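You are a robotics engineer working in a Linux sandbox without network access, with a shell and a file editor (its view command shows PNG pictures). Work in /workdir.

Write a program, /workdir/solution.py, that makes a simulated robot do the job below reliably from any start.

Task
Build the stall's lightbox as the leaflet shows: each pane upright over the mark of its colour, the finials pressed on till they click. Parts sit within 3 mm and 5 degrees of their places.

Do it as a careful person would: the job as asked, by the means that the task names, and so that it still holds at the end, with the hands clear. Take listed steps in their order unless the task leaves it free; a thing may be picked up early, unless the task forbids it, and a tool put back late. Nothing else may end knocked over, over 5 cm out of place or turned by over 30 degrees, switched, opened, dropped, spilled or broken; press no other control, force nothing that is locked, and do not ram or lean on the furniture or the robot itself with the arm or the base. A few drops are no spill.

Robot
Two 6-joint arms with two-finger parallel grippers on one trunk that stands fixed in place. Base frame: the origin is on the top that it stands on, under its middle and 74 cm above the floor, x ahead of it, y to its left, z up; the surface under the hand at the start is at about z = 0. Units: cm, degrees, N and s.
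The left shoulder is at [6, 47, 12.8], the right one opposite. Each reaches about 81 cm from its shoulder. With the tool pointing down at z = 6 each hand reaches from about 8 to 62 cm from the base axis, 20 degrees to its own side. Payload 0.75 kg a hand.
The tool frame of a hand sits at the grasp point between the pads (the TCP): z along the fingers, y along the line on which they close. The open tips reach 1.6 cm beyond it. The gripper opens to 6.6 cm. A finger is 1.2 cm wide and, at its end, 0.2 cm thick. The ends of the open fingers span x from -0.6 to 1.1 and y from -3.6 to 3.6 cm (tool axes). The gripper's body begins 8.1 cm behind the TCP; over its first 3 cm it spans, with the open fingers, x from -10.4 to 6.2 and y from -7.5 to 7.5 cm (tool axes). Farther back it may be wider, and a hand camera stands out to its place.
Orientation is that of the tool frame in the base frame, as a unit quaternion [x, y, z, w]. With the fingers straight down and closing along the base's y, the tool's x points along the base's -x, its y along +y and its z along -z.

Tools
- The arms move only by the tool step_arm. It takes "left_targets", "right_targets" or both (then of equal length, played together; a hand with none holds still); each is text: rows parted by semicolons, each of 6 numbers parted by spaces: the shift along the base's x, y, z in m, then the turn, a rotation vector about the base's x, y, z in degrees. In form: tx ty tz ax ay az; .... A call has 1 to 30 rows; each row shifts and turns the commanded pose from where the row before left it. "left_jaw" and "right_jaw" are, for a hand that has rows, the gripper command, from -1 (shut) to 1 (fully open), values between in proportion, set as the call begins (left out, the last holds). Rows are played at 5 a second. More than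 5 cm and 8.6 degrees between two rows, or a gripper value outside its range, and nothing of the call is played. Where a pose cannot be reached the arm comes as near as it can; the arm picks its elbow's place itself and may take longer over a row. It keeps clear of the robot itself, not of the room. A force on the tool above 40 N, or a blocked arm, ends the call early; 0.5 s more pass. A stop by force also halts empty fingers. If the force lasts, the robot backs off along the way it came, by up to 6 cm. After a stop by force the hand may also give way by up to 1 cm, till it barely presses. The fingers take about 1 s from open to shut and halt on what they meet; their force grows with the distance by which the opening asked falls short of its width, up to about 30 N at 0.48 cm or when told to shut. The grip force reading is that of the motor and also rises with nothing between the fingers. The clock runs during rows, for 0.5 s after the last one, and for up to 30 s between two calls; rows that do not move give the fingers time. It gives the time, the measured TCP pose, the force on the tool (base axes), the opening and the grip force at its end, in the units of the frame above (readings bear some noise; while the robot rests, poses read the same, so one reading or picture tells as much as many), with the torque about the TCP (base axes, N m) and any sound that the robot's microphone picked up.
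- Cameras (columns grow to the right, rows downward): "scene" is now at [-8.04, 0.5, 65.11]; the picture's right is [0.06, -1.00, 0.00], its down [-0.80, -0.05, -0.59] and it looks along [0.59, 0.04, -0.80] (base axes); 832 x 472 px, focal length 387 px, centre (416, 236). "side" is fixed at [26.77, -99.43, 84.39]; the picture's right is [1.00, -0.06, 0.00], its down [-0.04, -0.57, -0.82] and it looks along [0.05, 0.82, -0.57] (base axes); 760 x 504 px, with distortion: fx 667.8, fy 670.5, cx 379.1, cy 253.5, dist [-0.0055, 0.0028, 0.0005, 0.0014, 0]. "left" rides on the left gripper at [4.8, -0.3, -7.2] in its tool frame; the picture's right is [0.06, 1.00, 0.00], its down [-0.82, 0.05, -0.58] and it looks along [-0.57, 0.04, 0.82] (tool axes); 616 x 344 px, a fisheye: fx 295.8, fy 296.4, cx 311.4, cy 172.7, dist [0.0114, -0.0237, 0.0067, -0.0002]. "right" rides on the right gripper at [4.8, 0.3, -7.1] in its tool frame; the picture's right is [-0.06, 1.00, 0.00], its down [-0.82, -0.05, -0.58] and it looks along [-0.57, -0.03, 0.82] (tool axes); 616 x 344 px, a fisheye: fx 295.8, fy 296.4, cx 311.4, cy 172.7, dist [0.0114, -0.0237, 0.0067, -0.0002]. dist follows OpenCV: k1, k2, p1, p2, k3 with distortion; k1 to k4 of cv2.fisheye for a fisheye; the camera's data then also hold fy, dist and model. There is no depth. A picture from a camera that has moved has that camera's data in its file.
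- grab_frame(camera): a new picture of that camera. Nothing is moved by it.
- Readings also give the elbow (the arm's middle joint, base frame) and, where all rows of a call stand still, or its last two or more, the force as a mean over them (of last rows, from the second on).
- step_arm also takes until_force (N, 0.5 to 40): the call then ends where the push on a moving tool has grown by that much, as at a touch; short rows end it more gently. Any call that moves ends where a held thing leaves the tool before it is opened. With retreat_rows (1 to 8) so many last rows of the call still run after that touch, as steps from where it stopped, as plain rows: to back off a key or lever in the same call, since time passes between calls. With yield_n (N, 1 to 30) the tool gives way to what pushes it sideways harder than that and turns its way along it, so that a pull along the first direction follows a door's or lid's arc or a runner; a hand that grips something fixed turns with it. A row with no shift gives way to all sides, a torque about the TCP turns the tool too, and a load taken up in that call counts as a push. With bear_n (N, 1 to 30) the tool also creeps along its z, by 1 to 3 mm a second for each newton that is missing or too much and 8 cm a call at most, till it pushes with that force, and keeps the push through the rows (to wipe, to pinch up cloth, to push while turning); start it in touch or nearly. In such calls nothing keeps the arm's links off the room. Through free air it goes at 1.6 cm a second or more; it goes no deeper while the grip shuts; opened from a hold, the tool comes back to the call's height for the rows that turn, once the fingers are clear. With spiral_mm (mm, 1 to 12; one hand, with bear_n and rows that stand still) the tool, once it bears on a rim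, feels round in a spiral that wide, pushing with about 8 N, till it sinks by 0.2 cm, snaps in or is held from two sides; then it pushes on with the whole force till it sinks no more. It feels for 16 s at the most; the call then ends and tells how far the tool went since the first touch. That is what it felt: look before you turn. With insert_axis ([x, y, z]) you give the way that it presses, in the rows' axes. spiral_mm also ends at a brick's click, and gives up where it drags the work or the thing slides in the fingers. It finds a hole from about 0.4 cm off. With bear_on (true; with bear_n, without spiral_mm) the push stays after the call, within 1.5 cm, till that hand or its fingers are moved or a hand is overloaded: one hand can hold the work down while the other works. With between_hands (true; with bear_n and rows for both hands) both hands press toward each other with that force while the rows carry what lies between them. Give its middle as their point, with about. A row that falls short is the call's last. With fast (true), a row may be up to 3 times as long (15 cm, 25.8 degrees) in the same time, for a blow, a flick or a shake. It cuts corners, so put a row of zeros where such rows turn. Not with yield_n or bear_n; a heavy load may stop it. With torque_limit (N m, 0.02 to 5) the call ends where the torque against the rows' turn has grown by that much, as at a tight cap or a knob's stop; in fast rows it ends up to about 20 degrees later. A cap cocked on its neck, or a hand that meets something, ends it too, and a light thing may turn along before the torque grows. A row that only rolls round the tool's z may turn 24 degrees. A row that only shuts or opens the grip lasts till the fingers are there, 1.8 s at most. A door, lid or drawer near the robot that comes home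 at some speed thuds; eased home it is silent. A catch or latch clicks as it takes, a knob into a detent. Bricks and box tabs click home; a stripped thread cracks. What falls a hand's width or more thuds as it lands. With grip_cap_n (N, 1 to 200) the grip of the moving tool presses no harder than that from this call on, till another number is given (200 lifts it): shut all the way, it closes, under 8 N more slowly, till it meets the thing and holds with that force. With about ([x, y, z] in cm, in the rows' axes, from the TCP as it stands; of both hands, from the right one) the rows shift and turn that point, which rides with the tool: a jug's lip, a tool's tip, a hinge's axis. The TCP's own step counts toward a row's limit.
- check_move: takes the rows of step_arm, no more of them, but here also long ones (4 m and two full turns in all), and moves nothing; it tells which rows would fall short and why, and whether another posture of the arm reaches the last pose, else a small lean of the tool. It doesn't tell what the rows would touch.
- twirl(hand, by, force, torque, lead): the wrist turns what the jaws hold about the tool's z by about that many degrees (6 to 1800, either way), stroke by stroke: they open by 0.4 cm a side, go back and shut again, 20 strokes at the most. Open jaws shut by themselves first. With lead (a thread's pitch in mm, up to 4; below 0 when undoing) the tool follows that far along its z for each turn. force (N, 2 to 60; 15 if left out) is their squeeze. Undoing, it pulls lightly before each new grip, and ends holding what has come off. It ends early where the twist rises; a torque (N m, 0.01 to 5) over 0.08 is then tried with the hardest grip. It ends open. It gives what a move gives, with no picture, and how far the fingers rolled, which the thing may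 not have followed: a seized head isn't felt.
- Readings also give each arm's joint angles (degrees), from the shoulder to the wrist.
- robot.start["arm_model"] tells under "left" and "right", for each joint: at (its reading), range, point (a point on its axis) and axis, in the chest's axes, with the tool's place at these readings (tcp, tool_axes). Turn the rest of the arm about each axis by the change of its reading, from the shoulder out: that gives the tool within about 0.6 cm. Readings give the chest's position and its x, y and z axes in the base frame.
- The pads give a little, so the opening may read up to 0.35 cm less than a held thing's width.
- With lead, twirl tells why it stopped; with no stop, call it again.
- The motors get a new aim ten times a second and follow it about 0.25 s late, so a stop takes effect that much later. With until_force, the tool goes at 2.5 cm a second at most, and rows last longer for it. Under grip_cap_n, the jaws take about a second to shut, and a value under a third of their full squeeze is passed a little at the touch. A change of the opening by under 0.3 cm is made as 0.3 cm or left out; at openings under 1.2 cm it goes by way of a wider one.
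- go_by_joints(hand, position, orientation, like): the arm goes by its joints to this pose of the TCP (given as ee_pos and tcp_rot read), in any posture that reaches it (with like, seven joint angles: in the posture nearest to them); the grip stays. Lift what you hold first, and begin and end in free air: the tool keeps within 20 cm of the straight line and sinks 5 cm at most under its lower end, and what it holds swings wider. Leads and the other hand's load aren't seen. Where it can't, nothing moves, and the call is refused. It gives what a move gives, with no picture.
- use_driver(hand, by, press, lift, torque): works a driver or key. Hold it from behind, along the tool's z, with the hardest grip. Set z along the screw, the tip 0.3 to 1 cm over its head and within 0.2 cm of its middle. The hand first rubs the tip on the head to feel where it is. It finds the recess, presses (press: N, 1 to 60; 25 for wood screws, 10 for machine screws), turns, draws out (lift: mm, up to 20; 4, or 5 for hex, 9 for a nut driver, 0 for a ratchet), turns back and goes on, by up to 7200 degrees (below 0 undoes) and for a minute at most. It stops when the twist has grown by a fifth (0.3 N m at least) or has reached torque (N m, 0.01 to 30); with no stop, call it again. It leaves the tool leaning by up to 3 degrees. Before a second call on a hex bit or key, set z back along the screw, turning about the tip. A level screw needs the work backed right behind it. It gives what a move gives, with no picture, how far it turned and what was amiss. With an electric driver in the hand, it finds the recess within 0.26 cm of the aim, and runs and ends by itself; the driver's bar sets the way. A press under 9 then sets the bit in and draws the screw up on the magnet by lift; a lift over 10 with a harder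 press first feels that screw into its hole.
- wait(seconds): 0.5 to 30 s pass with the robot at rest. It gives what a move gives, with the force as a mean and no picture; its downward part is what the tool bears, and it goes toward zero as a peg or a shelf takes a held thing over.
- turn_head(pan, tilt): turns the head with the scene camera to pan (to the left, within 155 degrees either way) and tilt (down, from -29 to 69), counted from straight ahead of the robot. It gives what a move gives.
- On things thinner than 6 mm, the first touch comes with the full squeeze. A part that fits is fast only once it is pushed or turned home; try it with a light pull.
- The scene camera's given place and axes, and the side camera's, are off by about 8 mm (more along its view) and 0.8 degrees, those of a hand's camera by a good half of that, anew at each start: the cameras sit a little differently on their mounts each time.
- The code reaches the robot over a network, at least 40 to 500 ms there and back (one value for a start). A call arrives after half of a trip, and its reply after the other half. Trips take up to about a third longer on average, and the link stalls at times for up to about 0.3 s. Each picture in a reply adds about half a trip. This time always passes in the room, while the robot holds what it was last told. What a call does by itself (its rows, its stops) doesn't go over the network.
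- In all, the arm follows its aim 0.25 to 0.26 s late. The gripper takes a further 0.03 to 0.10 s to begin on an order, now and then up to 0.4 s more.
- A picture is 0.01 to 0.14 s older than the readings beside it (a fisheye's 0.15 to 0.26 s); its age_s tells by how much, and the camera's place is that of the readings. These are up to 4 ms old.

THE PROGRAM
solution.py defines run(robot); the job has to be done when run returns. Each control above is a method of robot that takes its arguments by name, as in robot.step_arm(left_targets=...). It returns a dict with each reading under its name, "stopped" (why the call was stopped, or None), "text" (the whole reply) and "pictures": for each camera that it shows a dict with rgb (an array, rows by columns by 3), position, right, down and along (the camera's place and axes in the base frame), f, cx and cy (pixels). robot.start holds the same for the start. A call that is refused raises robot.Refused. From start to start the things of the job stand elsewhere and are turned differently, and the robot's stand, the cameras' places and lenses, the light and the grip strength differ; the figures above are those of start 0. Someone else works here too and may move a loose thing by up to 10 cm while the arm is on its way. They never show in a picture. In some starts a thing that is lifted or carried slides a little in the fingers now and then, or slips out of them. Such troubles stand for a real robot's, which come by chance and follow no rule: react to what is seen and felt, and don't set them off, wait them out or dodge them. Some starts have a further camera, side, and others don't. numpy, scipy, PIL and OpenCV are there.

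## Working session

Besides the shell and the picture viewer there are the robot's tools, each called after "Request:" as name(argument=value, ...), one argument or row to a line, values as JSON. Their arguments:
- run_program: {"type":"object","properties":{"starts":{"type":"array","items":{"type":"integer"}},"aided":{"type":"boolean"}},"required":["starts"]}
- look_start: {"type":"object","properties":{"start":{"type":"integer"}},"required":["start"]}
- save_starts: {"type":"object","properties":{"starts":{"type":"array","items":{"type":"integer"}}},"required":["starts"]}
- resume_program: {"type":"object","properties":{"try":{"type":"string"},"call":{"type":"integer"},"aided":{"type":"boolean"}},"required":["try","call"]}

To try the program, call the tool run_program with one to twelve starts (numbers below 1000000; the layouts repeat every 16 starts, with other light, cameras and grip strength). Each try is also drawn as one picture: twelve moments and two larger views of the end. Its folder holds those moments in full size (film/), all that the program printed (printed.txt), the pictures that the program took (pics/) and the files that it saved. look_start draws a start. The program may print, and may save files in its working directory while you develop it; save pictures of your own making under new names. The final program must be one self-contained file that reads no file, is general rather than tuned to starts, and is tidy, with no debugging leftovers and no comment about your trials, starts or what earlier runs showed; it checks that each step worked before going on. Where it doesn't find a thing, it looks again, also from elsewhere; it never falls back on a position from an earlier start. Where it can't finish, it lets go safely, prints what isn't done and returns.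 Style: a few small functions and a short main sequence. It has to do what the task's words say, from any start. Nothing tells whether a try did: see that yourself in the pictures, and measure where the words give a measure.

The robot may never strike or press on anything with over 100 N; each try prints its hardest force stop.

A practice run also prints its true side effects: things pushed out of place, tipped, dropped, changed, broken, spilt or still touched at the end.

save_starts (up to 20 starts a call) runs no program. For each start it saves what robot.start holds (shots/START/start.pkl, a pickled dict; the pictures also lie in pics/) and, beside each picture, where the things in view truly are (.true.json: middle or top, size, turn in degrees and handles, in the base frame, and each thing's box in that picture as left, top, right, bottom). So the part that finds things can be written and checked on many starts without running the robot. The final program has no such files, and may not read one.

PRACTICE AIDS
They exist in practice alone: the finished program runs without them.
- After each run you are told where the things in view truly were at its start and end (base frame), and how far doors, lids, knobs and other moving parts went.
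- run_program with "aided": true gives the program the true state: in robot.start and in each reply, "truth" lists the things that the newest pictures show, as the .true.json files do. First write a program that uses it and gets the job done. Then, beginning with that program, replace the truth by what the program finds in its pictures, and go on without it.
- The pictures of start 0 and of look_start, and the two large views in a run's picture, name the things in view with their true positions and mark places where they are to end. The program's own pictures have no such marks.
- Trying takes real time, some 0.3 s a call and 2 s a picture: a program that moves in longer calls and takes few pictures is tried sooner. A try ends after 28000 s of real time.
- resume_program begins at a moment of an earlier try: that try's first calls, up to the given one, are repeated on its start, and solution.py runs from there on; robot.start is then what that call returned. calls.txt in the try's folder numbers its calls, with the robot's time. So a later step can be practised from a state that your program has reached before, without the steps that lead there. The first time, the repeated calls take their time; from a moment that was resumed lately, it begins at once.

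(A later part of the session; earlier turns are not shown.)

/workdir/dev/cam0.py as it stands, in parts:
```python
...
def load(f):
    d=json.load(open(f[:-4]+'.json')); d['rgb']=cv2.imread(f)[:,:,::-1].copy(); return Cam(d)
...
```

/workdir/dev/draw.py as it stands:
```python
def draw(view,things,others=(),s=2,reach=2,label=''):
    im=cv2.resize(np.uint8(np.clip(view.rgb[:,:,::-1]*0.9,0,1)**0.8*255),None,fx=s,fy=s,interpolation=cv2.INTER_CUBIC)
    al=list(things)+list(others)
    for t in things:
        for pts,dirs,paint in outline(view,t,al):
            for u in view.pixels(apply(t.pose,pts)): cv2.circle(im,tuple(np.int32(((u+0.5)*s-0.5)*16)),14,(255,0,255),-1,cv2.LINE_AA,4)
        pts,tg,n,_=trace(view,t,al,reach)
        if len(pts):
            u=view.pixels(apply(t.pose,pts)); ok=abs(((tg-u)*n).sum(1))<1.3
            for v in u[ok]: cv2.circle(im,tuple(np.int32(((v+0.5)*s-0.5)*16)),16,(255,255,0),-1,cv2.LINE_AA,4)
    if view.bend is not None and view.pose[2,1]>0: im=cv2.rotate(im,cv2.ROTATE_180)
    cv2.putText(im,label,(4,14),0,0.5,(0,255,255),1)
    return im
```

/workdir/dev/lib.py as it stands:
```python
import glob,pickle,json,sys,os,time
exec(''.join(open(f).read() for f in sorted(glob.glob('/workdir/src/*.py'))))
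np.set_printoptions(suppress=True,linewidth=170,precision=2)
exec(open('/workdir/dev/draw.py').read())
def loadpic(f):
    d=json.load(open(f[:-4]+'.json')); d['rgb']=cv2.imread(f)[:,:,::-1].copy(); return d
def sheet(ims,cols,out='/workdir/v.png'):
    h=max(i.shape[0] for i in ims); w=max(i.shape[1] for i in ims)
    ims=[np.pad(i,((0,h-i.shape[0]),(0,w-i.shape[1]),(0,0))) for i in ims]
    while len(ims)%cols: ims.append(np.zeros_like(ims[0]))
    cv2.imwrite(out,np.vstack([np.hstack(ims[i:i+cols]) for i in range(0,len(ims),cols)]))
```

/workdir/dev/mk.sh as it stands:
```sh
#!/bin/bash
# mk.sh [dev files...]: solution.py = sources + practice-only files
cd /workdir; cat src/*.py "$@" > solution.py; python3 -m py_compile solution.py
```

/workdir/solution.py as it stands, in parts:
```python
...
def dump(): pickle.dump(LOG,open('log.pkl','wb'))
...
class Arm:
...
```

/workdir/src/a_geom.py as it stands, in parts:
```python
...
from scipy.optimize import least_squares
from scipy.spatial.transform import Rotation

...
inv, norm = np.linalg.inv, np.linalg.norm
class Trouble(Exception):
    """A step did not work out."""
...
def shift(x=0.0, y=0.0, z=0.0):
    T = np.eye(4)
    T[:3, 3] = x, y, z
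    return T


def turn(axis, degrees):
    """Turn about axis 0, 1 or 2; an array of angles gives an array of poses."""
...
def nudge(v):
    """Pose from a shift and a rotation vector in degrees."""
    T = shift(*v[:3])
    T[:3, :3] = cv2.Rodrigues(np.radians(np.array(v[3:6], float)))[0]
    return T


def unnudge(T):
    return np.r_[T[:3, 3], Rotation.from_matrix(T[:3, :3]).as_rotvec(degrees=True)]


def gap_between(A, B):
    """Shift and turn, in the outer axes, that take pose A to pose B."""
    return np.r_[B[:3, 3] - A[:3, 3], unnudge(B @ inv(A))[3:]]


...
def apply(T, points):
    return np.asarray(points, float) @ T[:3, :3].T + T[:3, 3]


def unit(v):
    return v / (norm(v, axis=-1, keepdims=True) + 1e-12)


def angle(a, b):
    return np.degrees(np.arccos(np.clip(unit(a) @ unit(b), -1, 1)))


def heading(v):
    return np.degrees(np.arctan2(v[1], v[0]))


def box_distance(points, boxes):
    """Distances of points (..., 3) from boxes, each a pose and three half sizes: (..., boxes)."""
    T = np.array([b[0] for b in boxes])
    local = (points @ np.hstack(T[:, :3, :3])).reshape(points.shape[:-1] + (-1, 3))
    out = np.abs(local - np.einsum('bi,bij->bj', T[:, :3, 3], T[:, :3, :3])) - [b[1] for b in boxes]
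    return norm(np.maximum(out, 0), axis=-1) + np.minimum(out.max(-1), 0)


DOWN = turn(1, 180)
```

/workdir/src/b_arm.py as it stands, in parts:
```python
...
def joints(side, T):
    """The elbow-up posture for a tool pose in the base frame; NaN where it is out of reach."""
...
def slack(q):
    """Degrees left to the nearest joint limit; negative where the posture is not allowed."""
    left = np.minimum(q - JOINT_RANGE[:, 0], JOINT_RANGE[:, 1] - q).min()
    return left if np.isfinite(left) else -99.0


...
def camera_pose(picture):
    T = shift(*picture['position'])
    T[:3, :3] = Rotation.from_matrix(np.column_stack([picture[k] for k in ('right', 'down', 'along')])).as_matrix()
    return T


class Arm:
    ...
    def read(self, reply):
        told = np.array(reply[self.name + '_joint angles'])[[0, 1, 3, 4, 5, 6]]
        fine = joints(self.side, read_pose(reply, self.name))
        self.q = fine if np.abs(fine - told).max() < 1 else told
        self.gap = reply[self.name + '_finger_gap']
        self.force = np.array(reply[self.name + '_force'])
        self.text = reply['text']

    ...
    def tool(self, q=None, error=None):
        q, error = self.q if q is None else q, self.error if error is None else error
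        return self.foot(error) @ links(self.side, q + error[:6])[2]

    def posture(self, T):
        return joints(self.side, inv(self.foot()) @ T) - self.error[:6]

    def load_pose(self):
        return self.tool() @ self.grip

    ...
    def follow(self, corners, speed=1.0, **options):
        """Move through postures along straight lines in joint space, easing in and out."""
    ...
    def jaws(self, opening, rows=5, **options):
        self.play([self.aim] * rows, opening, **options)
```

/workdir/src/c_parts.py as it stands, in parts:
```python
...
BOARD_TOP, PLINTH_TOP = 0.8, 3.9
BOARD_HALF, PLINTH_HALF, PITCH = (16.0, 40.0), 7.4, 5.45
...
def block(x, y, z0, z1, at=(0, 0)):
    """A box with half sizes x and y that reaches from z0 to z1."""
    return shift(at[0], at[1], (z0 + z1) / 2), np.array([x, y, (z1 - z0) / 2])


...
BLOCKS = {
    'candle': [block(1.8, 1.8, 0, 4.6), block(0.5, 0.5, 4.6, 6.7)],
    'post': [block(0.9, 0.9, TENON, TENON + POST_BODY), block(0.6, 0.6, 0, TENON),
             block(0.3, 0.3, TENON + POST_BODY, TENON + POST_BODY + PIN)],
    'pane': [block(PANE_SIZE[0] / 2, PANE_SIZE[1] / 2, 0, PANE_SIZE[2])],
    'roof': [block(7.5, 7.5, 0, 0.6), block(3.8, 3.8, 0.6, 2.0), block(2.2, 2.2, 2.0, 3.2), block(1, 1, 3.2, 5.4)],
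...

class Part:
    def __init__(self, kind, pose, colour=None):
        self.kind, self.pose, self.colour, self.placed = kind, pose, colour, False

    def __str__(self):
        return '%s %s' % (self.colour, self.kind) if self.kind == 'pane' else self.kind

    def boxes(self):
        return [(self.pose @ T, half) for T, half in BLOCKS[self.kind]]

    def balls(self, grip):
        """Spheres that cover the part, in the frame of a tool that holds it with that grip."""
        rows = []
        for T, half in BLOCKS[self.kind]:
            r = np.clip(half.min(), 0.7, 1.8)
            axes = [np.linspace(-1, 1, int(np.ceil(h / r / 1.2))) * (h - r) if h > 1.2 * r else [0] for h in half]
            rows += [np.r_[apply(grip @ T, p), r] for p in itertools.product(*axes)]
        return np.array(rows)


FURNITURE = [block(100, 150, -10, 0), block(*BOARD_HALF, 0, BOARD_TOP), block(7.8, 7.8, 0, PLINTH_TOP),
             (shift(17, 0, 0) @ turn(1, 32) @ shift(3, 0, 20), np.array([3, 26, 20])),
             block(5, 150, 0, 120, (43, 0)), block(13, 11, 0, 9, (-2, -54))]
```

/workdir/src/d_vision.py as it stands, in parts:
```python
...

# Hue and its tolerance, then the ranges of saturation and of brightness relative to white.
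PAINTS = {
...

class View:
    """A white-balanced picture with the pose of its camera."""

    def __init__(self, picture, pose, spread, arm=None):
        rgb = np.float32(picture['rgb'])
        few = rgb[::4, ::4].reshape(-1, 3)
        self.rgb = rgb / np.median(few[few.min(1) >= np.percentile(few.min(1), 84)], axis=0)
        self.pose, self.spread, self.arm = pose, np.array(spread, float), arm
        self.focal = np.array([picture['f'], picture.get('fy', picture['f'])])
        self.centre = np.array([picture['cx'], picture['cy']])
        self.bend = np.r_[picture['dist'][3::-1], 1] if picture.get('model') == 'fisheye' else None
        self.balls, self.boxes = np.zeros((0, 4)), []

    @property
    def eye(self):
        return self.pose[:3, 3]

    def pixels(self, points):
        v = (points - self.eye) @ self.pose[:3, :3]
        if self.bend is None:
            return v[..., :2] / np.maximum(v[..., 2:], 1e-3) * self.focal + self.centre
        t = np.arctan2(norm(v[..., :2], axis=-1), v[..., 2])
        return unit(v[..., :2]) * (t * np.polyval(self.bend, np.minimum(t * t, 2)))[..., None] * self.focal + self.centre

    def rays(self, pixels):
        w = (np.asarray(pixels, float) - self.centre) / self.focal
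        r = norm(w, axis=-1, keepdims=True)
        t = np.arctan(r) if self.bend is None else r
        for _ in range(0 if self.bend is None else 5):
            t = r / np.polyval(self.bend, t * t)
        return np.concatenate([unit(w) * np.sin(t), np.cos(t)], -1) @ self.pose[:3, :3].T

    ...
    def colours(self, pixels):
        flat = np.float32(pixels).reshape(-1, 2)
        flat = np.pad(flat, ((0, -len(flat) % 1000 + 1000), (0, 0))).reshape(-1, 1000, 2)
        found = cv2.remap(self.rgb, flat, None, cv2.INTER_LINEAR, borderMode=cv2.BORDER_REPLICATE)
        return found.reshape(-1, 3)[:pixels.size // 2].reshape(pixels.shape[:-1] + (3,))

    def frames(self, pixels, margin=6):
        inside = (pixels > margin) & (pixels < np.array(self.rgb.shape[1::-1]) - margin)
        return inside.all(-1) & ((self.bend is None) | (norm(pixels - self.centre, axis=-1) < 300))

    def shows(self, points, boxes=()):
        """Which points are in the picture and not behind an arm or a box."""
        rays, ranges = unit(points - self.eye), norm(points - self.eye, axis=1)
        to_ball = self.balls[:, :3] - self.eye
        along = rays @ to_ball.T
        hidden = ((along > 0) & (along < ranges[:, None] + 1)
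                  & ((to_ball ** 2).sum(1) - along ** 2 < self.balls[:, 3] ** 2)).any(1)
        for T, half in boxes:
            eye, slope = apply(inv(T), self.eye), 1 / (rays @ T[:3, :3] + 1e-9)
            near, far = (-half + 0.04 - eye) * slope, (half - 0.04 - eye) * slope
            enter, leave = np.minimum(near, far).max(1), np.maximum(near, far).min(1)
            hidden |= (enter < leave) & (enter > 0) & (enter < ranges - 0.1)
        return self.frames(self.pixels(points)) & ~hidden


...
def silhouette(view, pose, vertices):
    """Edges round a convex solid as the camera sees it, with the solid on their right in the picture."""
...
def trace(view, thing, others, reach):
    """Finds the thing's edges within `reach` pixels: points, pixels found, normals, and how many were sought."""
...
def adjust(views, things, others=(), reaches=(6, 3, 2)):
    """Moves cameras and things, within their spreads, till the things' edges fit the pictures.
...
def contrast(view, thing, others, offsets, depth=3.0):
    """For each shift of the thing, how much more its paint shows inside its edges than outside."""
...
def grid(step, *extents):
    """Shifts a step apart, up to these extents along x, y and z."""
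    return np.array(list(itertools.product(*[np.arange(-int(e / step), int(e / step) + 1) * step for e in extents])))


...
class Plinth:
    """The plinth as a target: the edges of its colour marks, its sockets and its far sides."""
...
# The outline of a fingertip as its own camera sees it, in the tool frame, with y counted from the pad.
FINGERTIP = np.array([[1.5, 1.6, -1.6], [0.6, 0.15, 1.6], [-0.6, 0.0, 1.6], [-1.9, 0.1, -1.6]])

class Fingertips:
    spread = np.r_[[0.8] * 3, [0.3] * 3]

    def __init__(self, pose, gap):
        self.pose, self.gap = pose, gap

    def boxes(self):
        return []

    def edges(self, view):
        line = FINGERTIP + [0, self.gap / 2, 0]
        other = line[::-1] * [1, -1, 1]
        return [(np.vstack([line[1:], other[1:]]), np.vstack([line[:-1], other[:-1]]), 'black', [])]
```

View /workdir/v.png

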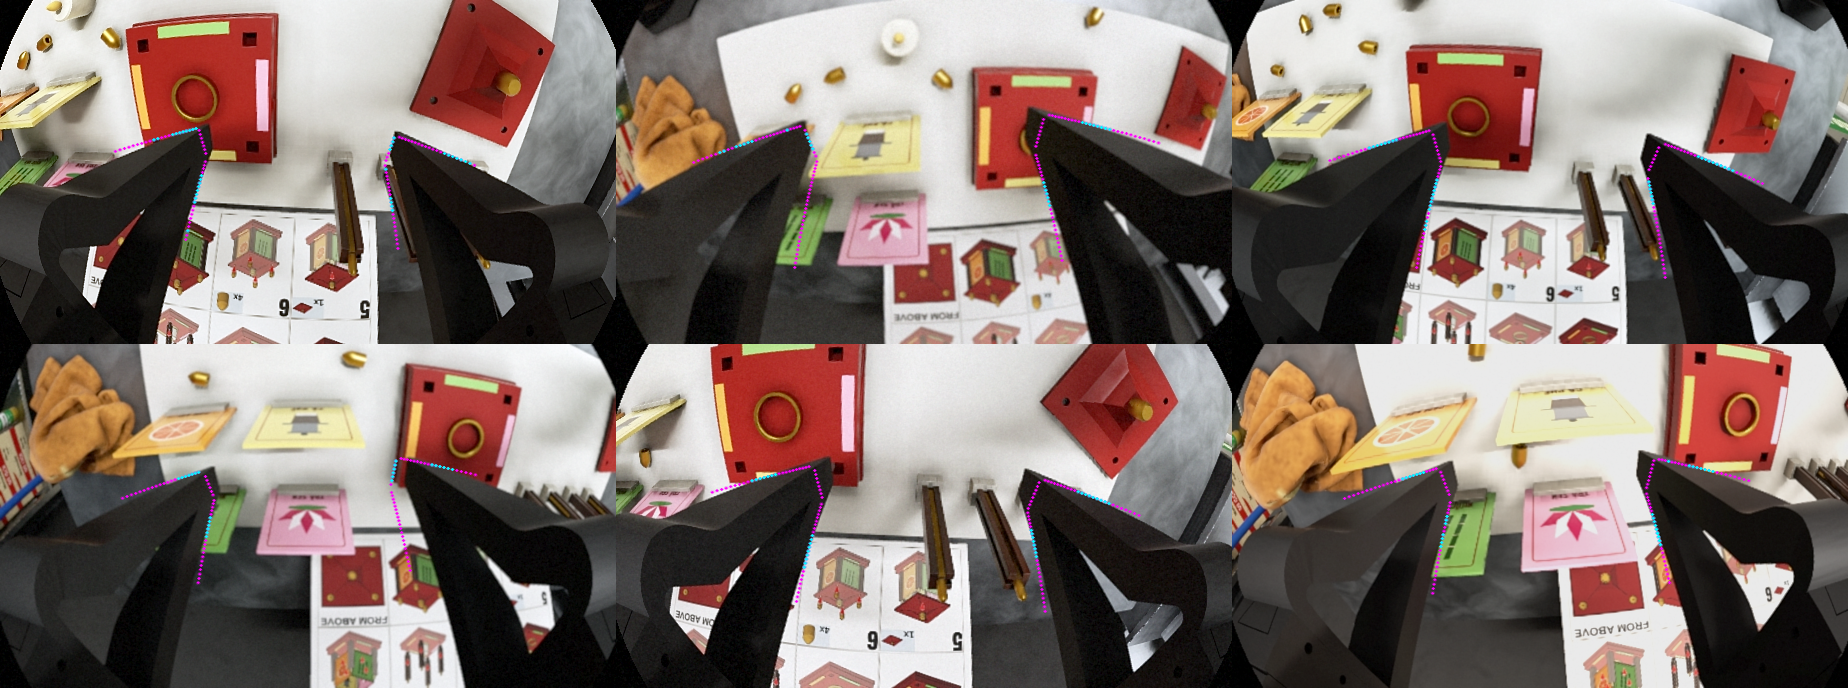

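```bash
cd /workdir; python3 - <<'E'
s=open('src/d_vision.py').read()
a=s.index("# Hue and its tolerance"); b=s.index("class View:")
s=s[:a]+'''# Hue and its tolerance, the range of saturation and that of brightness relative to white.
PAINTS = {
    'red': (0, 14, 0.5, 9, 0.1, 9), 'brass': (39, 14, 0.5, 9, 0.12, 9), 'wax': (0, 999, -9, 0.3, 0.45, 9),
    'wood': (0, 999, -9, 9, -9, 0.52), 'black': (0, 999, -9, 9, -9, 0.3), 'pink': (328, 22, 0.16, 0.6, 0.3, 9),
    'yellow': (54, 10, 0.27, 0.75, 0.3, 9), 'orange': (33, 11, 0.5, 9, 0.3, 9), 'green': (98, 28, 0.3, 9, 0.2, 9),
}
MOST_CHROMA = {'wood': 0.2, 'black': 0.12}


def likeness(rgb, paint):
    """How well white-balanced colours match a paint, from 0 to 1."""
    h, s, v = np.moveaxis(cv2.cvtColor(np.float32(rgb).reshape(1, -1, 3), cv2.COLOR_RGB2HSV).reshape(rgb.shape), -1, 0)
    hue, tolerance, s0, s1, v0, v1 = PAINTS[paint]
    score = np.min([(tolerance - np.abs((h - hue + 180) % 360 - 180)) / 6, (s - s0) / 0.12, (s1 - s) / 0.12,
                    (v - v0) / 0.1, (v1 - v) / 0.1, (MOST_CHROMA.get(paint, 9) - s * v) / 0.08], axis=0)
    return np.clip(score + 0.5, 0, 1)


'''+s[b:]
open('src/d_vision.py','w').write(s)
E
cat >> dev/lib.py <<'E'
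def nominal(h):
    sd=SIDES[h]; r=unit(np.array([0.06*sd,0.998,0])); a=np.array([-0.574,0.0345*sd,0.818]); a=unit(a-r*(r@a))
    M=shift(4.75,-0.29*sd,-7.09); M[:3,:3]=np.column_stack([r,np.cross(a,r),a]); return M
E
cat > dev/t9.py <<'E'
exec(open('dev/lib.py').read())
v=View(loadpic('runs/003_start0/pics/029_left.png'),nominal('left'),[1]*6)
def mk(x): return np.array([[x[0],x[1],-0.5],[0.6,x[2],1.6],[-0.6,x[3],1.6],[x[4],x[5],-1.2]])
def line(P,Q,u):
    n=unit(np.cross(P-v.eye,Q-v.eye)); return v.rays(np.array(u))@n*300
def res(x):
    v.pose=nominal('left')@nudge(x[6:12]); F=mk(x); r=[]
    for s,B,C,D,A in ((-1,(208.6,124),(212.9,148),(175.1,260),(130,152.9)),(1,(395.7,131.4),(390,154.3),(417.1,260),(490,174.9))):
        G=(F+[0,3.3,0])*[1,s,1]
        r+=[*(v.pixels(G[1])-B),*(v.pixels(G[2])-C),line(G[2],G[3],D),line(G[0],G[1],A)]
    for s,A in ((-1,(175.7,196.3)),(1,(417.1,205.1))):
        G=F*[1,s,1]; r+=[line(G[0],G[1],A),line(G[0],G[1],(302.3,125))]
    return np.r_[r,x[6:9]/.5,x[9:]/.3,x[5]/0.2]
r=least_squares(res,[1.2,1,0.1,0,-1.5,0,0,0,0,0,0,0]); print(r.x,r.fun); FINGERTIP=mk(r.x); print(FINGERTIP)
def collect():
    G=[]
    for s in range(16):
        st=pickle.load(open(f'shots/{s}/start.pkl','rb'))
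        for h in SIDES:
            v=View(st['pictures'][h],nominal(h),[1e-4]*6); f=Fingertips(np.eye(4),6.6)
            o=grid(0.2,1.2,1.2,1.6); c=contrast(v,f,[],o,5); f.pose=shift(*o[c.argmax()])
            adjust([v],[f],reaches=(10,6,3,2)); G.append((v,f,s,h))
    return G
G=collect()
for v,f,s,h in G: print(s,h,unnudge(f.pose),round(f.fit,2),end=' | ' if h=='left' else '\n')
print(np.mean([unnudge(f.pose) for v,f,_,_ in G],0),np.std([unnudge(f.pose) for v,f,_,_ in G],0))
sheet([draw(v,[f],s=1) for v,f,_,_ in G[:6]],3)
E
timeout 300 python3 dev/t9.py
```

```text
[ 1.07  0.86  0.06  0.08 -0.87  0.03  0.37  0.06 -0.76 -0.16 -0.14  0.48] [ 1.04 -1.86 -0.1   2.57 -0.43  0.69 -0.45 -1.47 -0.2   3.56 -0.48  0.51 -0.55  1.26 -0.56 -1.34  0.73  0.12 -1.52 -0.55 -0.48  1.61  0.16]
[[ 1.07  0.86 -0.5 ]
 [ 0.6   0.06  1.6 ]
 [-0.6   0.08  1.6 ]
 [-0.87  0.03 -1.2 ]]
0 left [-0.36 -0.33  0.63  0.25  0.04 -0.51] 0.98 | 0 right [ 0.89 -0.31 -0.89  0.17  0.1   0.09] 0.76
1 left [ 0.02  0.1  -0.09 -0.06  0.05  0.1 ] 1.0 | 1 right [ 0.14 -0.03  0.42 -0.21  0.    0.36] 0.95
2 left [ 0.14 -0.03  0.32 -0.11  0.12  0.3 ] 0.94 | 2 right [ 0.15  0.09  0.9   0.06  0.12 -0.11] 0.85
3 left [-0.33 -0.28  0.78  0.04  0.04 -0.26] 0.82 | 3 right [ 0.19 -0.24  0.02  0.17  0.1  -0.18] 0.93
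4 left [-0.05  0.39  0.1  -0.21  0.12  0.1 ] 0.98 | 4 right [ 0.32 -0.21  0.18  0.08  0.12  0.01] 0.94
5 left [-0.05 -0.09  0.35 -0.05  0.07  0.12] 1.0 | 5 right [ 0.34  0.31  0.81 -0.01  0.04  0.06] 1.0
6 left [ 0.6  -0.3   0.05 -0.09  0.14  0.18] 0.96 | 6 right [-0.04  0.05  1.17  0.02  0.09  0.03] 0.98
7 left [ 0.34  0.   -0.36  0.12  0.29 -0.28] 0.99 | 7 right [ 0.45  0.    0.04  0.31  0.08 -0.53] 0.94
8 left [-0.37  0.03  0.92 -0.03  0.03  0.02] 0.88 | 8 right [ 0.38 -0.47  0.37  0.27  0.1  -0.07] 0.84
9 left [ 0.43  0.34 -0.84 -0.09  0.13 -0.19] 0.84 | 9 right [-0.3  -0.19  1.15  0.06  0.02  0.04] 0.93
10 left [ 0.42 -0.33 -0.51 -0.11  0.16  0.09] 0.92 | 10 right [ 1.07  0.54 -0.16  0.07  0.17 -0.36] 0.76
11 left [ 0.64  0.05  0.13 -0.1   0.18 -0.04] 0.93 | 11 right [ 0.28 -0.31  0.43  0.33  0.11 -0.44] 0.84
12 left [ 0.52 -0.11  0.25 -0.02  0.18 -0.01] 0.91 | 12 right [ 0.16 -0.15  0.45  0.11  0.04 -0.01] 0.81
13 left [ 0.49 -0.06  0.48 -0.22  0.18  0.38] 0.98 | 13 right [ 0.8   0.39 -0.85 -0.03  0.07 -0.29] 0.77
14 left [ 0.3   0.12  0.4  -0.05  0.17 -0.06] 0.91 | 14 right [ 0.23  0.17 -0.63  0.04  0.1  -0.13] 0.74
15 left [ 0.19 -0.14  0.14  0.1  -0.08 -0.04] 0.98 | 15 right [ 0.36 -0.09  0.01  0.01  0.18 -0.01] 0.9
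[ 0.26 -0.03  0.19  0.02  0.1  -0.05] [0.34 0.24 0.54 0.14 0.07 0.22]
```

```bash
cd /workdir; cat > dev/t9b.py <<'E'
exec(open('dev/lib.py').read())
FINGERTIP=np.array([[1.07,0.86,-0.5],[0.6,0.06,1.6],[-0.6,0.08,1.6],[-0.87,0.03,-1.2]])+[0.26,0,0.19]
Fingertips.spread=np.r_[[0.8]*3,[0.6]*3]
def collect():
    G=[]
    for s in range(16):
        st=pickle.load(open(f'shots/{s}/start.pkl','rb'))
        for h in SIDES:
            v=View(st['pictures'][h],nominal(h),[1e-4]*6); f=Fingertips(np.eye(4),6.6)
            o=grid(0.2,1.2,1.2,1.6); c=contrast(v,f,[],o,5); f.pose=shift(*o[c.argmax()])
            adjust([v],[f],reaches=(10,6,3,2)); G.append((v,f,s,h))
    return G
for it in range(2):
    G=collect(); F0=FINGERTIP.copy(); data=[]
    for v,f,s,h in G:
        P,U,N,_=trace(v,f,[],3); Q=P.copy(); sg=np.sign(Q[:,1]); Q[:,1]=abs(Q[:,1])-3.3
        t=np.array([np.clip((Q-F0[k])@(F0[k+1]-F0[k])/norm(F0[k+1]-F0[k])**2,0,1) for k in range(3)])
        d=np.array([norm(F0[k]+t[k][:,None]*(F0[k+1]-F0[k])-Q,axis=1) for k in range(3)]); k=d.argmin(0)
        data.append((v,v.pose@np.eye(4),unnudge(inv(nominal(h))@inv(f.pose)@nominal(h)),h,k,t[k,np.arange(len(k))],sg,U,N))
    def res(x):
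        F=F0+x[:12].reshape(4,3); r=[x[:12]/np.array([.5,.5,.01,.3,.1,.3,.3,.1,.3,.5,.3,.01])]
        for i,(v,_,e0,h,k,t,sg,U,N) in enumerate(data):
            e=x[12+6*i:18+6*i]; v.pose=nominal(h)@nudge(e)
            P=F[k]+t[:,None]*(F[k+1]-F[k]); P[:,1]=(P[:,1]+3.3)*sg
            r+=[((v.pixels(P)-U)*N).sum(1),e/[.25,.25,.6,.5,.5,.5]]
        return np.concatenate(r)
    r=least_squares(res,np.r_[np.zeros(12),np.concatenate([d[2] for d in data])],loss='soft_l1',max_nfev=8)
    FINGERTIP=F0+r.x[:12].reshape(4,3); E=r.x[12:].reshape(-1,6); print(FINGERTIP.round(3).tolist(),E.mean(0),E.std(0),np.median(abs(r.fun)),np.mean([f.fit for v,f,_,_ in G]))
E
timeout 500 python3 dev/t9b.py
```

```text
[[1.317, 0.823, -0.31], [0.871, 0.008, 1.758], [-0.139, -0.019, 1.685], [-0.867, 0.129, -1.01]] [0.04 0.   0.06 0.   0.05 0.11] [0.23 0.25 0.6  0.16 0.23 0.34] 0.11326815446041769 0.9036584041098298
[[1.331, 0.787, -0.31], [0.916, -0.02, 1.655], [-0.058, -0.061, 1.57], [-0.848, 0.119, -1.01]] [ 0.03 -0.01  0.07 -0.    0.04  0.07] [0.22 0.23 0.58 0.18 0.21 0.29] 0.10578207454521237 0.922711667596146
```

```bash
cd /workdir; python3 - <<'E'
s=open('src/d_vision.py').read()
s=s.replace("FINGERTIP = np.array([[1.5, 1.6, -1.6], [0.6, 0.15, 1.6], [-0.6, 0.0, 1.6], [-1.9, 0.1, -1.6]])","FINGERTIP = np.array([[1.32, 0.81, -0.31], [0.89, 0.0, 1.71], [-0.1, -0.04, 1.63], [-0.86, 0.12, -1.01]])\nFINGER_REST = np.array([[-2.6, 0.3, -7], [-1, 7, -7.5], [3.6, 7, -5], [2.8, 3.4, -2.4], [1.9, 1.8, -2.3]])")
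s=s.replace("spread = np.r_[[0.8] * 3, [0.3] * 3]","spread = np.r_[[0.8] * 3, [0.5] * 3]")
s=s.replace("""        self.balls, self.boxes = np.zeros((0, 4)), []
""","""        self.balls, self.fingers = np.zeros((0, 4)), np.zeros(rgb.shape[:2], np.uint8)

    def cover_fingers(self, mount, gap):
        \"\"\"Marks where the camera's own fingers are in the picture.\"\"\"
        corners = np.vstack([FINGERTIP, FINGER_REST]) + [0, gap / 2, 0]
        rim = np.linspace(corners, np.roll(corners, -1, axis=0), 5, axis=1).reshape(-1, 3)
        self.fingers = np.zeros_like(self.fingers)
        for mirror in (1, -1):
            polygon = [np.int32(self.pixels(apply(self.pose @ inv(mount), rim * [1, mirror, 1])))]
            cv2.polylines(cv2.fillPoly(self.fingers, polygon, 1), polygon, True, 1, 7)
""")
s=s.replace("""        return self.frames(self.pixels(points)) & ~hidden
""","""        pixels = self.pixels(points)
        column, row = np.clip(pixels, 0, np.array(self.fingers.shape[::-1]) - 1).astype(int).T
        return self.frames(pixels) & ~hidden & (self.fingers[row, column] == 0)
""")
s+='''

def pose_miss(predicted, seen, doubt):
    return np.linalg.solve(np.linalg.cholesky(doubt), gap_between(predicted, seen))


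def calibrate(arm):
    """Fits the arm's joint zeros, camera mount and foot to all that its camera has seen."""
    play = np.diag(np.r_[[0.1] * 3, [0.25] * 3] ** 2)

    def misses(error):
        mount = arm.mount(error)
        cameras = arm.tool(np.array([q for q, _, _ in arm.sightings]), error) @ mount
        return np.concatenate([error / CALIBRATION_SPREAD]
                              + [pose_miss(T, seen, doubt + play) for T, (_, seen, doubt) in zip(cameras, arm.sightings)]
                              + [pose_miss(inv(mount), seen, doubt + play / 25) for seen, doubt in arm.finger_sightings])

    arm.error = least_squares(misses, arm.error, loss='soft_l1', f_scale=2, max_nfev=4).x
'''
open('src/d_vision.py','w').write(s)

s=open('src/c_parts.py').read()
s=s.replace('''

class Part:
    def __init__(self, kind, pose, colour=None):
        self.kind, self.pose, self.colour, self.placed = kind, pose, colour, False
''','''

def cuboid(box):
    return apply(box[0], np.array(list(itertools.product((-1, 1), repeat=3))) * box[1])


def lathe(*profile):
    """Vertices of a round solid from pairs of radius and height."""
    return np.vstack([(turn(2, np.arange(20) * 18.0) @ [r, 0, z, 1])[:, :3] for r, z in profile])


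# The convex solids whose outlines are looked for, with their paint.
SOLIDS = {
    'candle': [(lathe((1.9, 0), (1.9, 4.6)), 'wax'), (lathe((0.25, 4.9), (0.5, 5.5), (0.1, 6.7)), 'brass')],
    'post': [(cuboid(BLOCKS['post'][0]), 'wood'), (cuboid(BLOCKS['post'][1]), 'wood'),
             (lathe((0.3, 14.1), (0.3, 15.8), (0.2, 16.1)), 'brass')],
    'pane': [(cuboid(BLOCKS['pane'][0]), None)],
    'roof': [(cuboid(BLOCKS['roof'][0]), 'red'), (lathe((1, 3.2), (1, 5.2), (0.8, 5.4)), 'brass')],
    'finial': [(lathe((0.85, 0), (0.85, 1.7), (0.6, 2.2), (0.15, 2.6)), 'brass')],
}


class Part:
    def __init__(self, kind, pose, colour=None):
        self.kind, self.pose, self.colour, self.placed = kind, pose, colour, False
        self.spread = np.r_[0.5, 0.5, 0.1, 1, 1, 3]

    def edges(self, view):
        boxes = self.boxes()
        return [(*silhouette(view, self.pose, vertices), paint or self.colour, boxes[:k] + boxes[k + 1:])
                for k, (vertices, paint) in enumerate(SOLIDS[self.kind])]
''')
s=s.replace("block(5, 150, 0, 120, (43, 0)), block(13, 11, 0, 9, (-2, -54))]","block(5, 150, 0, 120, (43, 0)), block(13, 11, 0, 9, (-2, -54))]\nMAST = shift(0, 0, 0) @ turn(1, -9) @ shift(z=35), np.array([4, 4, 35])")
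open('src/c_parts.py','w').write(s)
E
cat > src/e_bench.py <<'E'


# ---------------------------------------------------------------- the workbench

MARGIN = 2.5


class Bench:
    """Both arms and all that is known of the things round them."""

    def __init__(self, robot):
        self.robot = robot
        self.arms = [Arm(robot, name) for name in SIDES]
        self.plinth, self.parts = Plinth(), []
        self.head = np.eye(4)
        self.random = np.random.default_rng(0)

    def other(self, arm):
        return self.arms[arm is self.arms[0]]

    def sync(self):
        for arm in self.arms:
            if arm.held:
                arm.held.pose = arm.load_pose()

    def body(self, arm, q=None):
        """The arm's spheres as rows of x, y, z and radius."""
        centres, radii = arm.balls(arm.q if q is None else q)
        return np.c_[centres.reshape(-1, 3), np.tile(radii, len(centres))]

    def obstacles(self, *but):
        self.sync()
        return FURNITURE + [(self.arms[0].base @ MAST[0], MAST[1])] + [b for p in self.parts if p not in but for b in p.boxes()]

    def room(self, arm, postures, boxes, gap=None, load=None, balls=None):
        """For each posture, the distance from the arm and its load to the nearest box or sphere."""
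        centres, radii = arm.balls(postures, gap, load)
        free = box_distance(centres, boxes).min(2)
        if balls is not None:
            free = np.minimum(free, (cdist(centres.reshape(-1, 3), balls[:, :3]) - balls[:, 3] - 1.5).min(1).reshape(free.shape))
        return (free - radii).min(1)

    def route(self, arm, goal):
        """Corners of a way from the arm's aim to a posture that keeps clear of everything, or None."""
        boxes, balls = self.obstacles(arm.held), self.body(self.other(arm))
        load = arm.held.balls(arm.grip) if arm.held else None
        ends = np.array([arm.aim, goal])
        at_ends, tips = self.room(arm, ends, boxes, load=load, balls=balls), arm.tool(ends)[:, :3, 3]

        def free(a, b):
            way = np.linspace(a, b, int((np.abs(b - a) * [1, 1, 1, 0.4, 0.4, 0.25]).sum() / 3) + 3)
            for part in (way[len(way) // 2::5], way):
                near_end = at_ends - 0.3 + 0.2 * cdist(arm.tool(part)[:, :3, 3], tips)
                if (self.room(arm, part, boxes, load=load, balls=balls) < np.minimum(near_end.min(1), MARGIN)).any():
                    return False
            return True

        def length(way):
            return (np.abs(np.diff(way, axis=0)) * [1, 1, 1, 0.6, 0.6, 0.6]).max(1).sum()

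        if free(*ends):
            return [goal]
        trees = [[ends[:1]], [ends[1:]]]
        for attempt in range(500):
            own, far = trees[attempt % 2], trees[1 - attempt % 2]
            way = own[self.random.integers(len(own)) // 2]
            toward = way[-1] + self.random.uniform(0, 0.7) * (far[0][0] - way[-1]) * self.random.uniform(0, 1, 6)
            via = toward + self.random.normal([0, -5, 0, 0, 0, 0], [7, 9, 12, 10, 12, 10]) * self.random.uniform(0.4, 2)
            via = np.clip(via, *JOINT_RANGE.T)
            if free(way[-1], via):
                own.append(np.vstack([way, via]))
                for back in sorted(far, key=lambda w: length(np.vstack([w, via])))[:3]:
                    if free(via, back[-1]):
                        whole = list(np.vstack([own[-1], back[::-1]])[::1 - 2 * (attempt % 2)])
                        for k in range(len(whole) - 2, 0, -1):
                            if free(whole[k - 1], whole[k + 1]):
                                del whole[k]
                        return whole[1:]
        return None

    def travel(self, arm, goal, **options):
        way = self.route(arm, goal)
        if way is None:
            raise Trouble('no free way for the %s arm' % arm.name)
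        arm.follow(way, **options)

    def rest_posture(self, arm):
        return joints(arm.side, shift(30, 47 * arm.side, 28) @ DOWN)

    def park(self, arm):
        if np.abs(arm.aim - self.rest_posture(arm)).max() > 2:
            self.travel(arm, self.rest_posture(arm))

    def look(self, arm):
        """A picture of the arm's camera."""
        self.sync()
        picture = self.robot.grab_frame(camera=arm.name)['pictures'][arm.name]
        view = View(picture, arm.tool() @ arm.mount(), np.r_[[0.25] * 3, [0.6] * 3], arm)
        view.balls = self.body(self.other(arm))
        view.cover_fingers(arm.mount(), arm.gap)
        return view

    def overview(self):
        """A picture of the scene camera, its pose fitted to the plinth once that is known."""
        picture = self.robot.grab_frame(camera='scene')['pictures']['scene']
        view = View(picture, self.head @ camera_pose(picture), np.r_[0.8, 0.8, 0.8, 0.8, 0.8, 0.8])
        view.balls = np.vstack([self.body(arm) for arm in self.arms])
        return view

    def viewpoints(self, arm, target, distances, elevations, aside=(10,)):
        """Allowed postures in which the arm's camera looks at a point, and the camera's poses there."""
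        found = []
        for bearing, elevation, distance, roll, lean in itertools.product(
                range(0, 360, 15), elevations, distances, (0, 90, 180, 270), aside):
            camera = (shift(*target) @ turn(2, bearing) @ turn(0, -90 - elevation) @ shift(z=-distance)
                      @ turn(2, roll) @ turn(0, -lean))
            q = arm.posture(camera @ inv(arm.mount()))
            if slack(q) > 3:
                found.append((q, camera))
        return found
E
sed -i 's/^from scipy.spatial.transform import Rotation/from scipy.spatial.distance import cdist\nfrom scipy.spatial.transform import Rotation/' src/a_geom.py
cat > src/f_survey.py <<'E'


# ---------------------------------------------------------------- finding things

def patches(view, paint, z, step=0.25, extent=(30, 60)):
    """Connected patches of a paint, as seen on level z: an array of x and y for each, largest first."""
    cells = grid(step, *extent, 0) + [0, 0, z]
    pixels = view.pixels(cells)
    mask = (likeness(view.colours(pixels), paint) > 0.5) & view.frames(pixels, 2)
    count, labels = cv2.connectedComponents(np.uint8(mask).reshape(2 * int(extent[0] / step) + 1, -1))
    return sorted((cells[labels.ravel() == k, :2] for k in range(1, count)), key=len, reverse=True)


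def square_pose(patch):
    """Pose of the smallest rectangle round a patch, turned by at most 45 degrees."""
    centre, _, yaw = cv2.minAreaRect(np.float32(patch))
    return shift(*centre) @ turn(2, (yaw + 45) % 90 - 45)


def find_plinth(bench):
    """Sets the plinth's frame from a scene picture."""
    view = bench.overview()
    view.pose, view.spread = shift(-35) @ view.pose, np.full(6, 1e-4)
    candidates = []
    for patch in patches(view, 'red', PLINTH_TOP)[:5]:
        plinth = Plinth()
        plinth.pose, plinth.spread = square_pose(patch), np.r_[2, 2, 0.01, 0.01, 0.01, 5]
        offsets = grid(0.3, 2, 2, 0)
        plinth.pose = shift(*offsets[contrast(view, plinth, [], offsets, 1.2).argmax()]) @ plinth.pose
        adjust([view], [plinth], reaches=(3, 2))
        candidates.append(plinth)
    best = max(candidates, key=lambda p: p.support, default=None)
    if best is None or best.fit < 0.4:
        raise Trouble('the plinth is not in view')
    bench.head = inv(best.pose) @ shift(-35)
    for arm in bench.arms:
        arm.base = bench.head


def sight_plinth(bench, view):
    """Keeps a camera pose that was fitted to the plinth, for the calibration of its arm."""
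    if bench.plinth.support > 60 and bench.plinth.fit > 0.6:
        view.arm.sightings.append((view.arm.q, view.pose, view.doubt))
        calibrate(view.arm)
        return True
    return False


def sight_fingers(arm, view):
    own = copy.copy(view)
    own.pose, own.spread, own.balls, own.fingers = np.eye(4), np.full(6, 1e-4), np.zeros((0, 4)), 0 * view.fingers
    tips = Fingertips(inv(arm.nominal_mount), arm.gap)
    offsets = grid(0.2, 1.0, 1.0, 2.0)
    tips.pose = shift(*offsets[contrast(own, tips, [], offsets, 5).argmax()]) @ tips.pose
    adjust([own], [tips], reaches=(8, 4, 2))
    if tips.fit > 0.7:
        arm.finger_sightings.append((tips.pose, tips.doubt))


def calibrate_on_plinth(bench, arm):
    """Shows the plinth to the arm's camera from postures that differ widely."""
    options = np.array([q for q, _ in bench.viewpoints(arm, (0, 0, PLINTH_TOP), (24, 30), (45, 60, 75), (14,))])
    options = options[(bench.room(arm, options, bench.obstacles(), balls=bench.body(bench.other(arm))) > 5)
                      & (arm.tool(options)[:, 2, 3] > 17)]
    been = [arm.aim]
    for _ in range(8):
        apart = cdist(options * [2, 1, 1, 1, 1, 1], np.array(been) * [2, 1, 1, 1, 1, 1])
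        been.append(options[(np.minimum(apart.min(1), 70) - 0.3 * apart[:, -1]).argmax() if been[1:] else apart.argmin()])
        bench.travel(arm, been[-1])
        view = bench.look(arm)
        view.spread = np.r_[1, 1, 1, 3, 3, 3]
        offsets = grid(0.3, 3, 3, 0)
        view.pose = shift(*-offsets[contrast(view, bench.plinth, [], offsets, 4).argmax()]) @ view.pose
        adjust([view], [bench.plinth], reaches=(8, 5, 3, 2))
        sight_fingers(arm, view)
        sight_plinth(bench, view)
        if len(arm.sightings) >= 4 and arm.finger_sightings:
            return
    raise Trouble('the %s camera could not be calibrated' % arm.name)
E
cat > dev/dbg.py <<'E'


# ======== practice-only helpers
import pickle, time, faulthandler, threading, os, sys
np.set_printoptions(suppress=True,linewidth=200,precision=2)
def watchdog(seconds):
    def bark():
        print('WATCHDOG', flush=True); faulthandler.dump_traceback(file=sys.stdout); sys.stdout.flush()
        import _thread; _thread.interrupt_main()
        k=threading.Timer(20, lambda: os._exit(3)); k.daemon=True; k.start()
    t = threading.Timer(seconds, bark); t.daemon = True; t.start(); return t
class Spy:
    def __init__(s,robot): s.r=robot; s.start=robot.start; s.Refused=robot.Refused; s.last=robot.start; s.n=0; s.truth=robot.start.get('truth'); s.t=0; s.log=[]
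    def __getattr__(s,k):
        f=getattr(s.r,k)
        def g(**a):
            r=f(**a); s.n+=1; s.truth=r.get('truth',s.truth); s.t=r.get('time_s',s.t)
            if 'time_s' in r:
                s.last=r
                extra=[l for l in r['text'].split('\n') if not l.startswith(('time_s','left_','right_','chest','head','left joints','right joints'))]
                if extra or r['stopped']: print('   #%d t=%.0f'%(s.n,s.t),r['stopped'] or '',extra)
            return r
        return g
def true_things(bench,name):
    tr=bench.robot.truth; C=np.array(bench.robot.C)
    return [(np.array(t['centre'])-[C[0],C[1],0],t['yaw'],t['tilt']) for t in tr if name in t['name']]
def true_near(bench,part):
    c=apply(part.pose,[0,0,{'post':8.05,'pane':6.25,'roof':2.7,'finial':1.3,'candle':3.35}[part.kind]])
    L=true_things(bench,part.kind)
    if not L: return 'no truth'
    t=min(L,key=lambda t:norm(t[0]-c))
    return '%s true %s yaw %d tilt %d | est-true %s yaw %.1f tilt %.1f'%(part,t[0],t[1],t[2],c-t[0],heading(part.pose[:,0]),angle(part.pose[:3,2],Z))
def snap(bench,view,things,label='',s=1.5):
    bench.snaps=getattr(bench,'snaps',0)+1
    cv2.imwrite('s%03d_%s.jpg'%(bench.snaps,label.replace(' ','_')),draw(view,things,[bench.plinth]+bench.parts,s=s,label='%d %s'%(bench.snaps,label)),[cv2.IMWRITE_JPEG_QUALITY,88])
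def keep(bench,label,*objs):
    robot=bench.robot; bench.robot=None
    for a in bench.arms: a.robot=None
    bench.kept=getattr(bench,'kept',0)+1
    pickle.dump((bench,getattr(robot,'truth',None),objs),open('k%03d_%s.pkl'%(bench.kept,label),'wb'))
    bench.robot=robot
    for a in bench.arms: a.robot=robot
def truth_parts(bench):
    out=[]
    for t in bench.robot.start['truth']:
        k=t['name'].split()[-1]
        if k not in BLOCKS: continue
        c=np.array(t['centre'])-[bench.robot.C[0],bench.robot.C[1],0]
        if k=='finial': T=shift(*c)@turn(2,t['yaw'])@turn(1,90)@shift(z=-1.3)
        else: T=shift(*c)@turn(2,t['yaw']+(90 if k=='pane' else 0))@shift(z=-t['size'][2]/2)
        out.append(Part(k,T,t['name'].split()[0] if k=='pane' else None))
    return out
def begin(robot):
    spy=Spy(robot); bench=Bench(spy)
    if spy.truth: spy.C=[t for t in spy.truth if 'plinth' in t['name']][0]['centre']
    return bench
E
cat > dev/e3.py <<'E'
def settle(arm,T,gain=0.8,tries=5,tag=''):
    goal=arm.posture(T); out=[]
    for _ in range(tries):
        out.append(gap_between(arm.tool(),T))
        arm.play([arm.aim+gain*(goal-arm.q)])
    out.append(gap_between(arm.tool(),T))
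    print('settle',tag,gain,' '.join('%.2f/%.2f/%.1f'%(norm(o[:2]),o[2],norm(o[3:])) for o in out))
def inspect_from(bench,arm,target,dist,elev,bearing):
    opts=bench.viewpoints(arm,target,dist,elev)
    qs=np.array([q for q,_ in opts]); ok=bench.room(arm,qs,bench.obstacles(),balls=bench.body(bench.other(arm)))>2.5
    best=min([o for o,k in zip(opts,ok) if k],key=lambda o:abs((heading(o[1][:3,2])-bearing+180)%360-180)+0.1*abs(o[0]-arm.aim).max()+30*abs(o[1][2,0])+norm(o[1][:3,3]-target))
    bench.travel(arm,best[0])
def run(robot):
    watchdog(600)
    bench=begin(robot); L,R=bench.arms
    for a in bench.arms: a.follow([bench.rest_posture(a)])
    bench.robot.turn_head(pan=0,tilt=55)
    find_plinth(bench); print('plinth',unnudge(inv(bench.head)),bench.robot.C)
    bench.parts=truth_parts(bench)
    v=bench.overview(); adjust([v],[bench.plinth],reaches=(3,2)); snap(bench,v,[bench.plinth]+bench.parts,'scene',2); keep(bench,'scene',v)
    for a in (R,L):
        calibrate_on_plinth(bench,a); print(a.name,a.error,len(a.sightings),len(a.finger_sightings))
        for q,seen,_ in a.sightings: print('   ',q,gap_between(a.tool(q)@a.mount(),seen))
        if a is R: bench.park(a)
    keep(bench,'cal')
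    post=min([p for p in bench.parts if p.kind=='post'],key=lambda p:p.pose[1,3])
    G=shift(*post.pose[:3,3])@shift(z=12.9)@turn(1,-20)@DOWN
    bench.travel(L,L.posture(G@shift(z=-7))); v=bench.look(L); v.spread=v.spread*0+1e-4
    adjust([v],[post],[bench.plinth]+bench.parts); snap(bench,v,[post],'post'); print(true_near(bench,post),post.fit); keep(bench,'post',v)
    G=shift(*post.pose[:3,3])@shift(z=12.9)@turn(1,-20)@DOWN
    L.play(L.line(G)); settle(L,G,0.8); v=bench.look(L); snap(bench,v,[post],'at')
    L.jaws(0,7); print('gap',L.gap,L.force,true_near(bench,post))
    L.held,L.grip=post,inv(L.tool())@post.pose
    L.play(L.line(shift(z=4)@G)); bench.sync(); print('lifted',L.gap,L.force,true_near(bench,post))
    v=bench.look(L); snap(bench,v,[post],'lifted');  print(true_near(bench,post))
    goal=shift(PITCH,PITCH,2.4)@turn(2,90)
    for z,g in ((6,1.0),(4.5,0.6),(3,1.3)):
        T=shift(z=z)@goal@inv(L.grip)
        if z==6: bench.travel(L,L.posture(T))
        else: L.play(L.line(T))
        settle(L,T,g)
    bench.sync(); print(true_near(bench,post))
    for d,e,b in (((14,),(15,),60),((16,),(35,),30),((24,),(45,),80)):
        inspect_from(bench,R,np.array([PITCH,PITCH,5.]),d,e,b)
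        v=bench.look(R); post.spread=np.r_[.5,.5,.5,2,2,2]; adjust([v],[bench.plinth,post],bench.parts); snap(bench,v,[bench.plinth,post],'insp',2.5); print(true_near(bench,post),post.fit); keep(bench,'insp',v)
E
dev/mk.sh dev/draw.py dev/dbg.py dev/e3.py; grep -n "while" solution.py
```

```text
(no output)
```

Request:
run_program(
  starts=[0],
  aided=true,
)

```text
start 0: the program crashed; ended at 10 s after 5 calls; force stops 0; side effects: none; picture: runs/005_start0/film.png
truly, at the start (base frame, cm): green lightbox pane middle [46.5, -30.5, 7.1], turned -90.0 degrees; orange lightbox pane middle [35.0, -30.5, 7.1], turned -90.0 degrees; yellow lightbox pane middle [35.0, -17.0, 7.1], turned -90.0 degrees; pink lightbox pane middle [46.5, -17.0, 7.1], turned -90.0 degrees; grooved post middle [45.3, 35.0, 9.0], turned -180.0 degrees; grooved post middle [45.3, 29.0, 9.0], turned 90.0 degrees; grooved post middle [45.3, 23.0, 9.0], turned -180.0 degrees; grooved post middle [45.3, 17.0, 9.0], turned 90.0 degrees; battery candle middle [24.9, -13.4, 4.2], turned -102.0 degrees; lightbox roof middle [32.4, 33.0, 3.5], turned 78.0 degrees; brass finial middle [30.4, -8.9, 1.6], turned 132.0 degrees; brass finial middle [22.4, 9.6, 1.6], turned 58.0 degrees; brass finial middle [28.8, -21.8, 1.6], turned 16.0 degrees; brass finial middle [30.0, -27.1, 1.6], turned -136.0 degrees; lightbox plinth middle [36.8, 2.0, 2.8], turned -90.0 degrees; lightbox board middle [36.8, 2.0, 1.5], turned -90.0 degrees
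truly, at the end (base frame, cm): green lightbox pane middle [46.5, -30.5, 7.1], turned -90.0 degrees; orange lightbox pane middle [35.0, -30.5, 7.1], turned -90.0 degrees; yellow lightbox pane middle [35.0, -17.0, 7.1], turned -90.0 degrees; pink lightbox pane middle [46.5, -17.0, 7.1], turned -90.0 degrees; grooved post middle [45.3, 35.0, 9.0], turned -180.0 degrees; grooved post middle [45.3, 29.0, 9.0], turned 90.0 degrees; grooved post middle [45.3, 23.0, 9.0], turned -180.0 degrees; grooved post middle [45.3, 17.0, 9.0], turned 90.0 degrees; battery candle middle [24.9, -13.4, 4.2], turned -102.0 degrees; lightbox roof middle [32.4, 33.0, 3.5], turned 78.0 degrees; brass finial middle [30.4, -8.9, 1.6], turned 132.0 degrees; brass finial middle [22.4, 9.6, 1.6], turned 58.0 degrees; brass finial middle [28.8, -21.8, 1.6], turned 16.0 degrees; brass finial middle [30.0, -27.1, 1.6], turned -136.0 degrees; orange t-shirt middle [33.7, -50.8, 3.2], its own corners (two of the hem, then the upper outer ends) [[33.3, -42.9, 0.1], [34.1, -50.1, 0.1], [23.9, -55.7, 0.1], [41.4, -45.3, 0.1]], the middle of its top edge [31.4, -59.2, 0.5], 20% lying open
plinth [36.43  2.26 -0.    0.    0.    0.66] [36.8, 2.0, 2.8]
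Traceback (most recent call last):
  File "solution.py", line 876, in run
    v=bench.overview(); adjust([v],[bench.plinth],reaches=(3,2)); snap(bench,v,[bench.plinth]+bench.parts,'scene',2); keep(bench,'scene',v)
                                                                                                                      ~~~~^^^^^^^^^^^^^^^^^
  File "solution.py", line 840, in keep
    pickle.dump((bench,getattr(robot,'truth',None),objs),open('k%03d_%s.pkl'%(bench.kept,label),'wb'))
    ~~~~~~~~~~~^^^^^^^^^^^^^^^^^^^^^^^^^^^^^^^^^^^^^^^^^^^^^^^^^^^^^^^^^^^^^^^^^^^^^^^^^^^^^^^^^^^^^^^
_pickle.PicklingError: Can't pickle <class '<run_path>.Bench'>: import of module '<run_path>' failed
```

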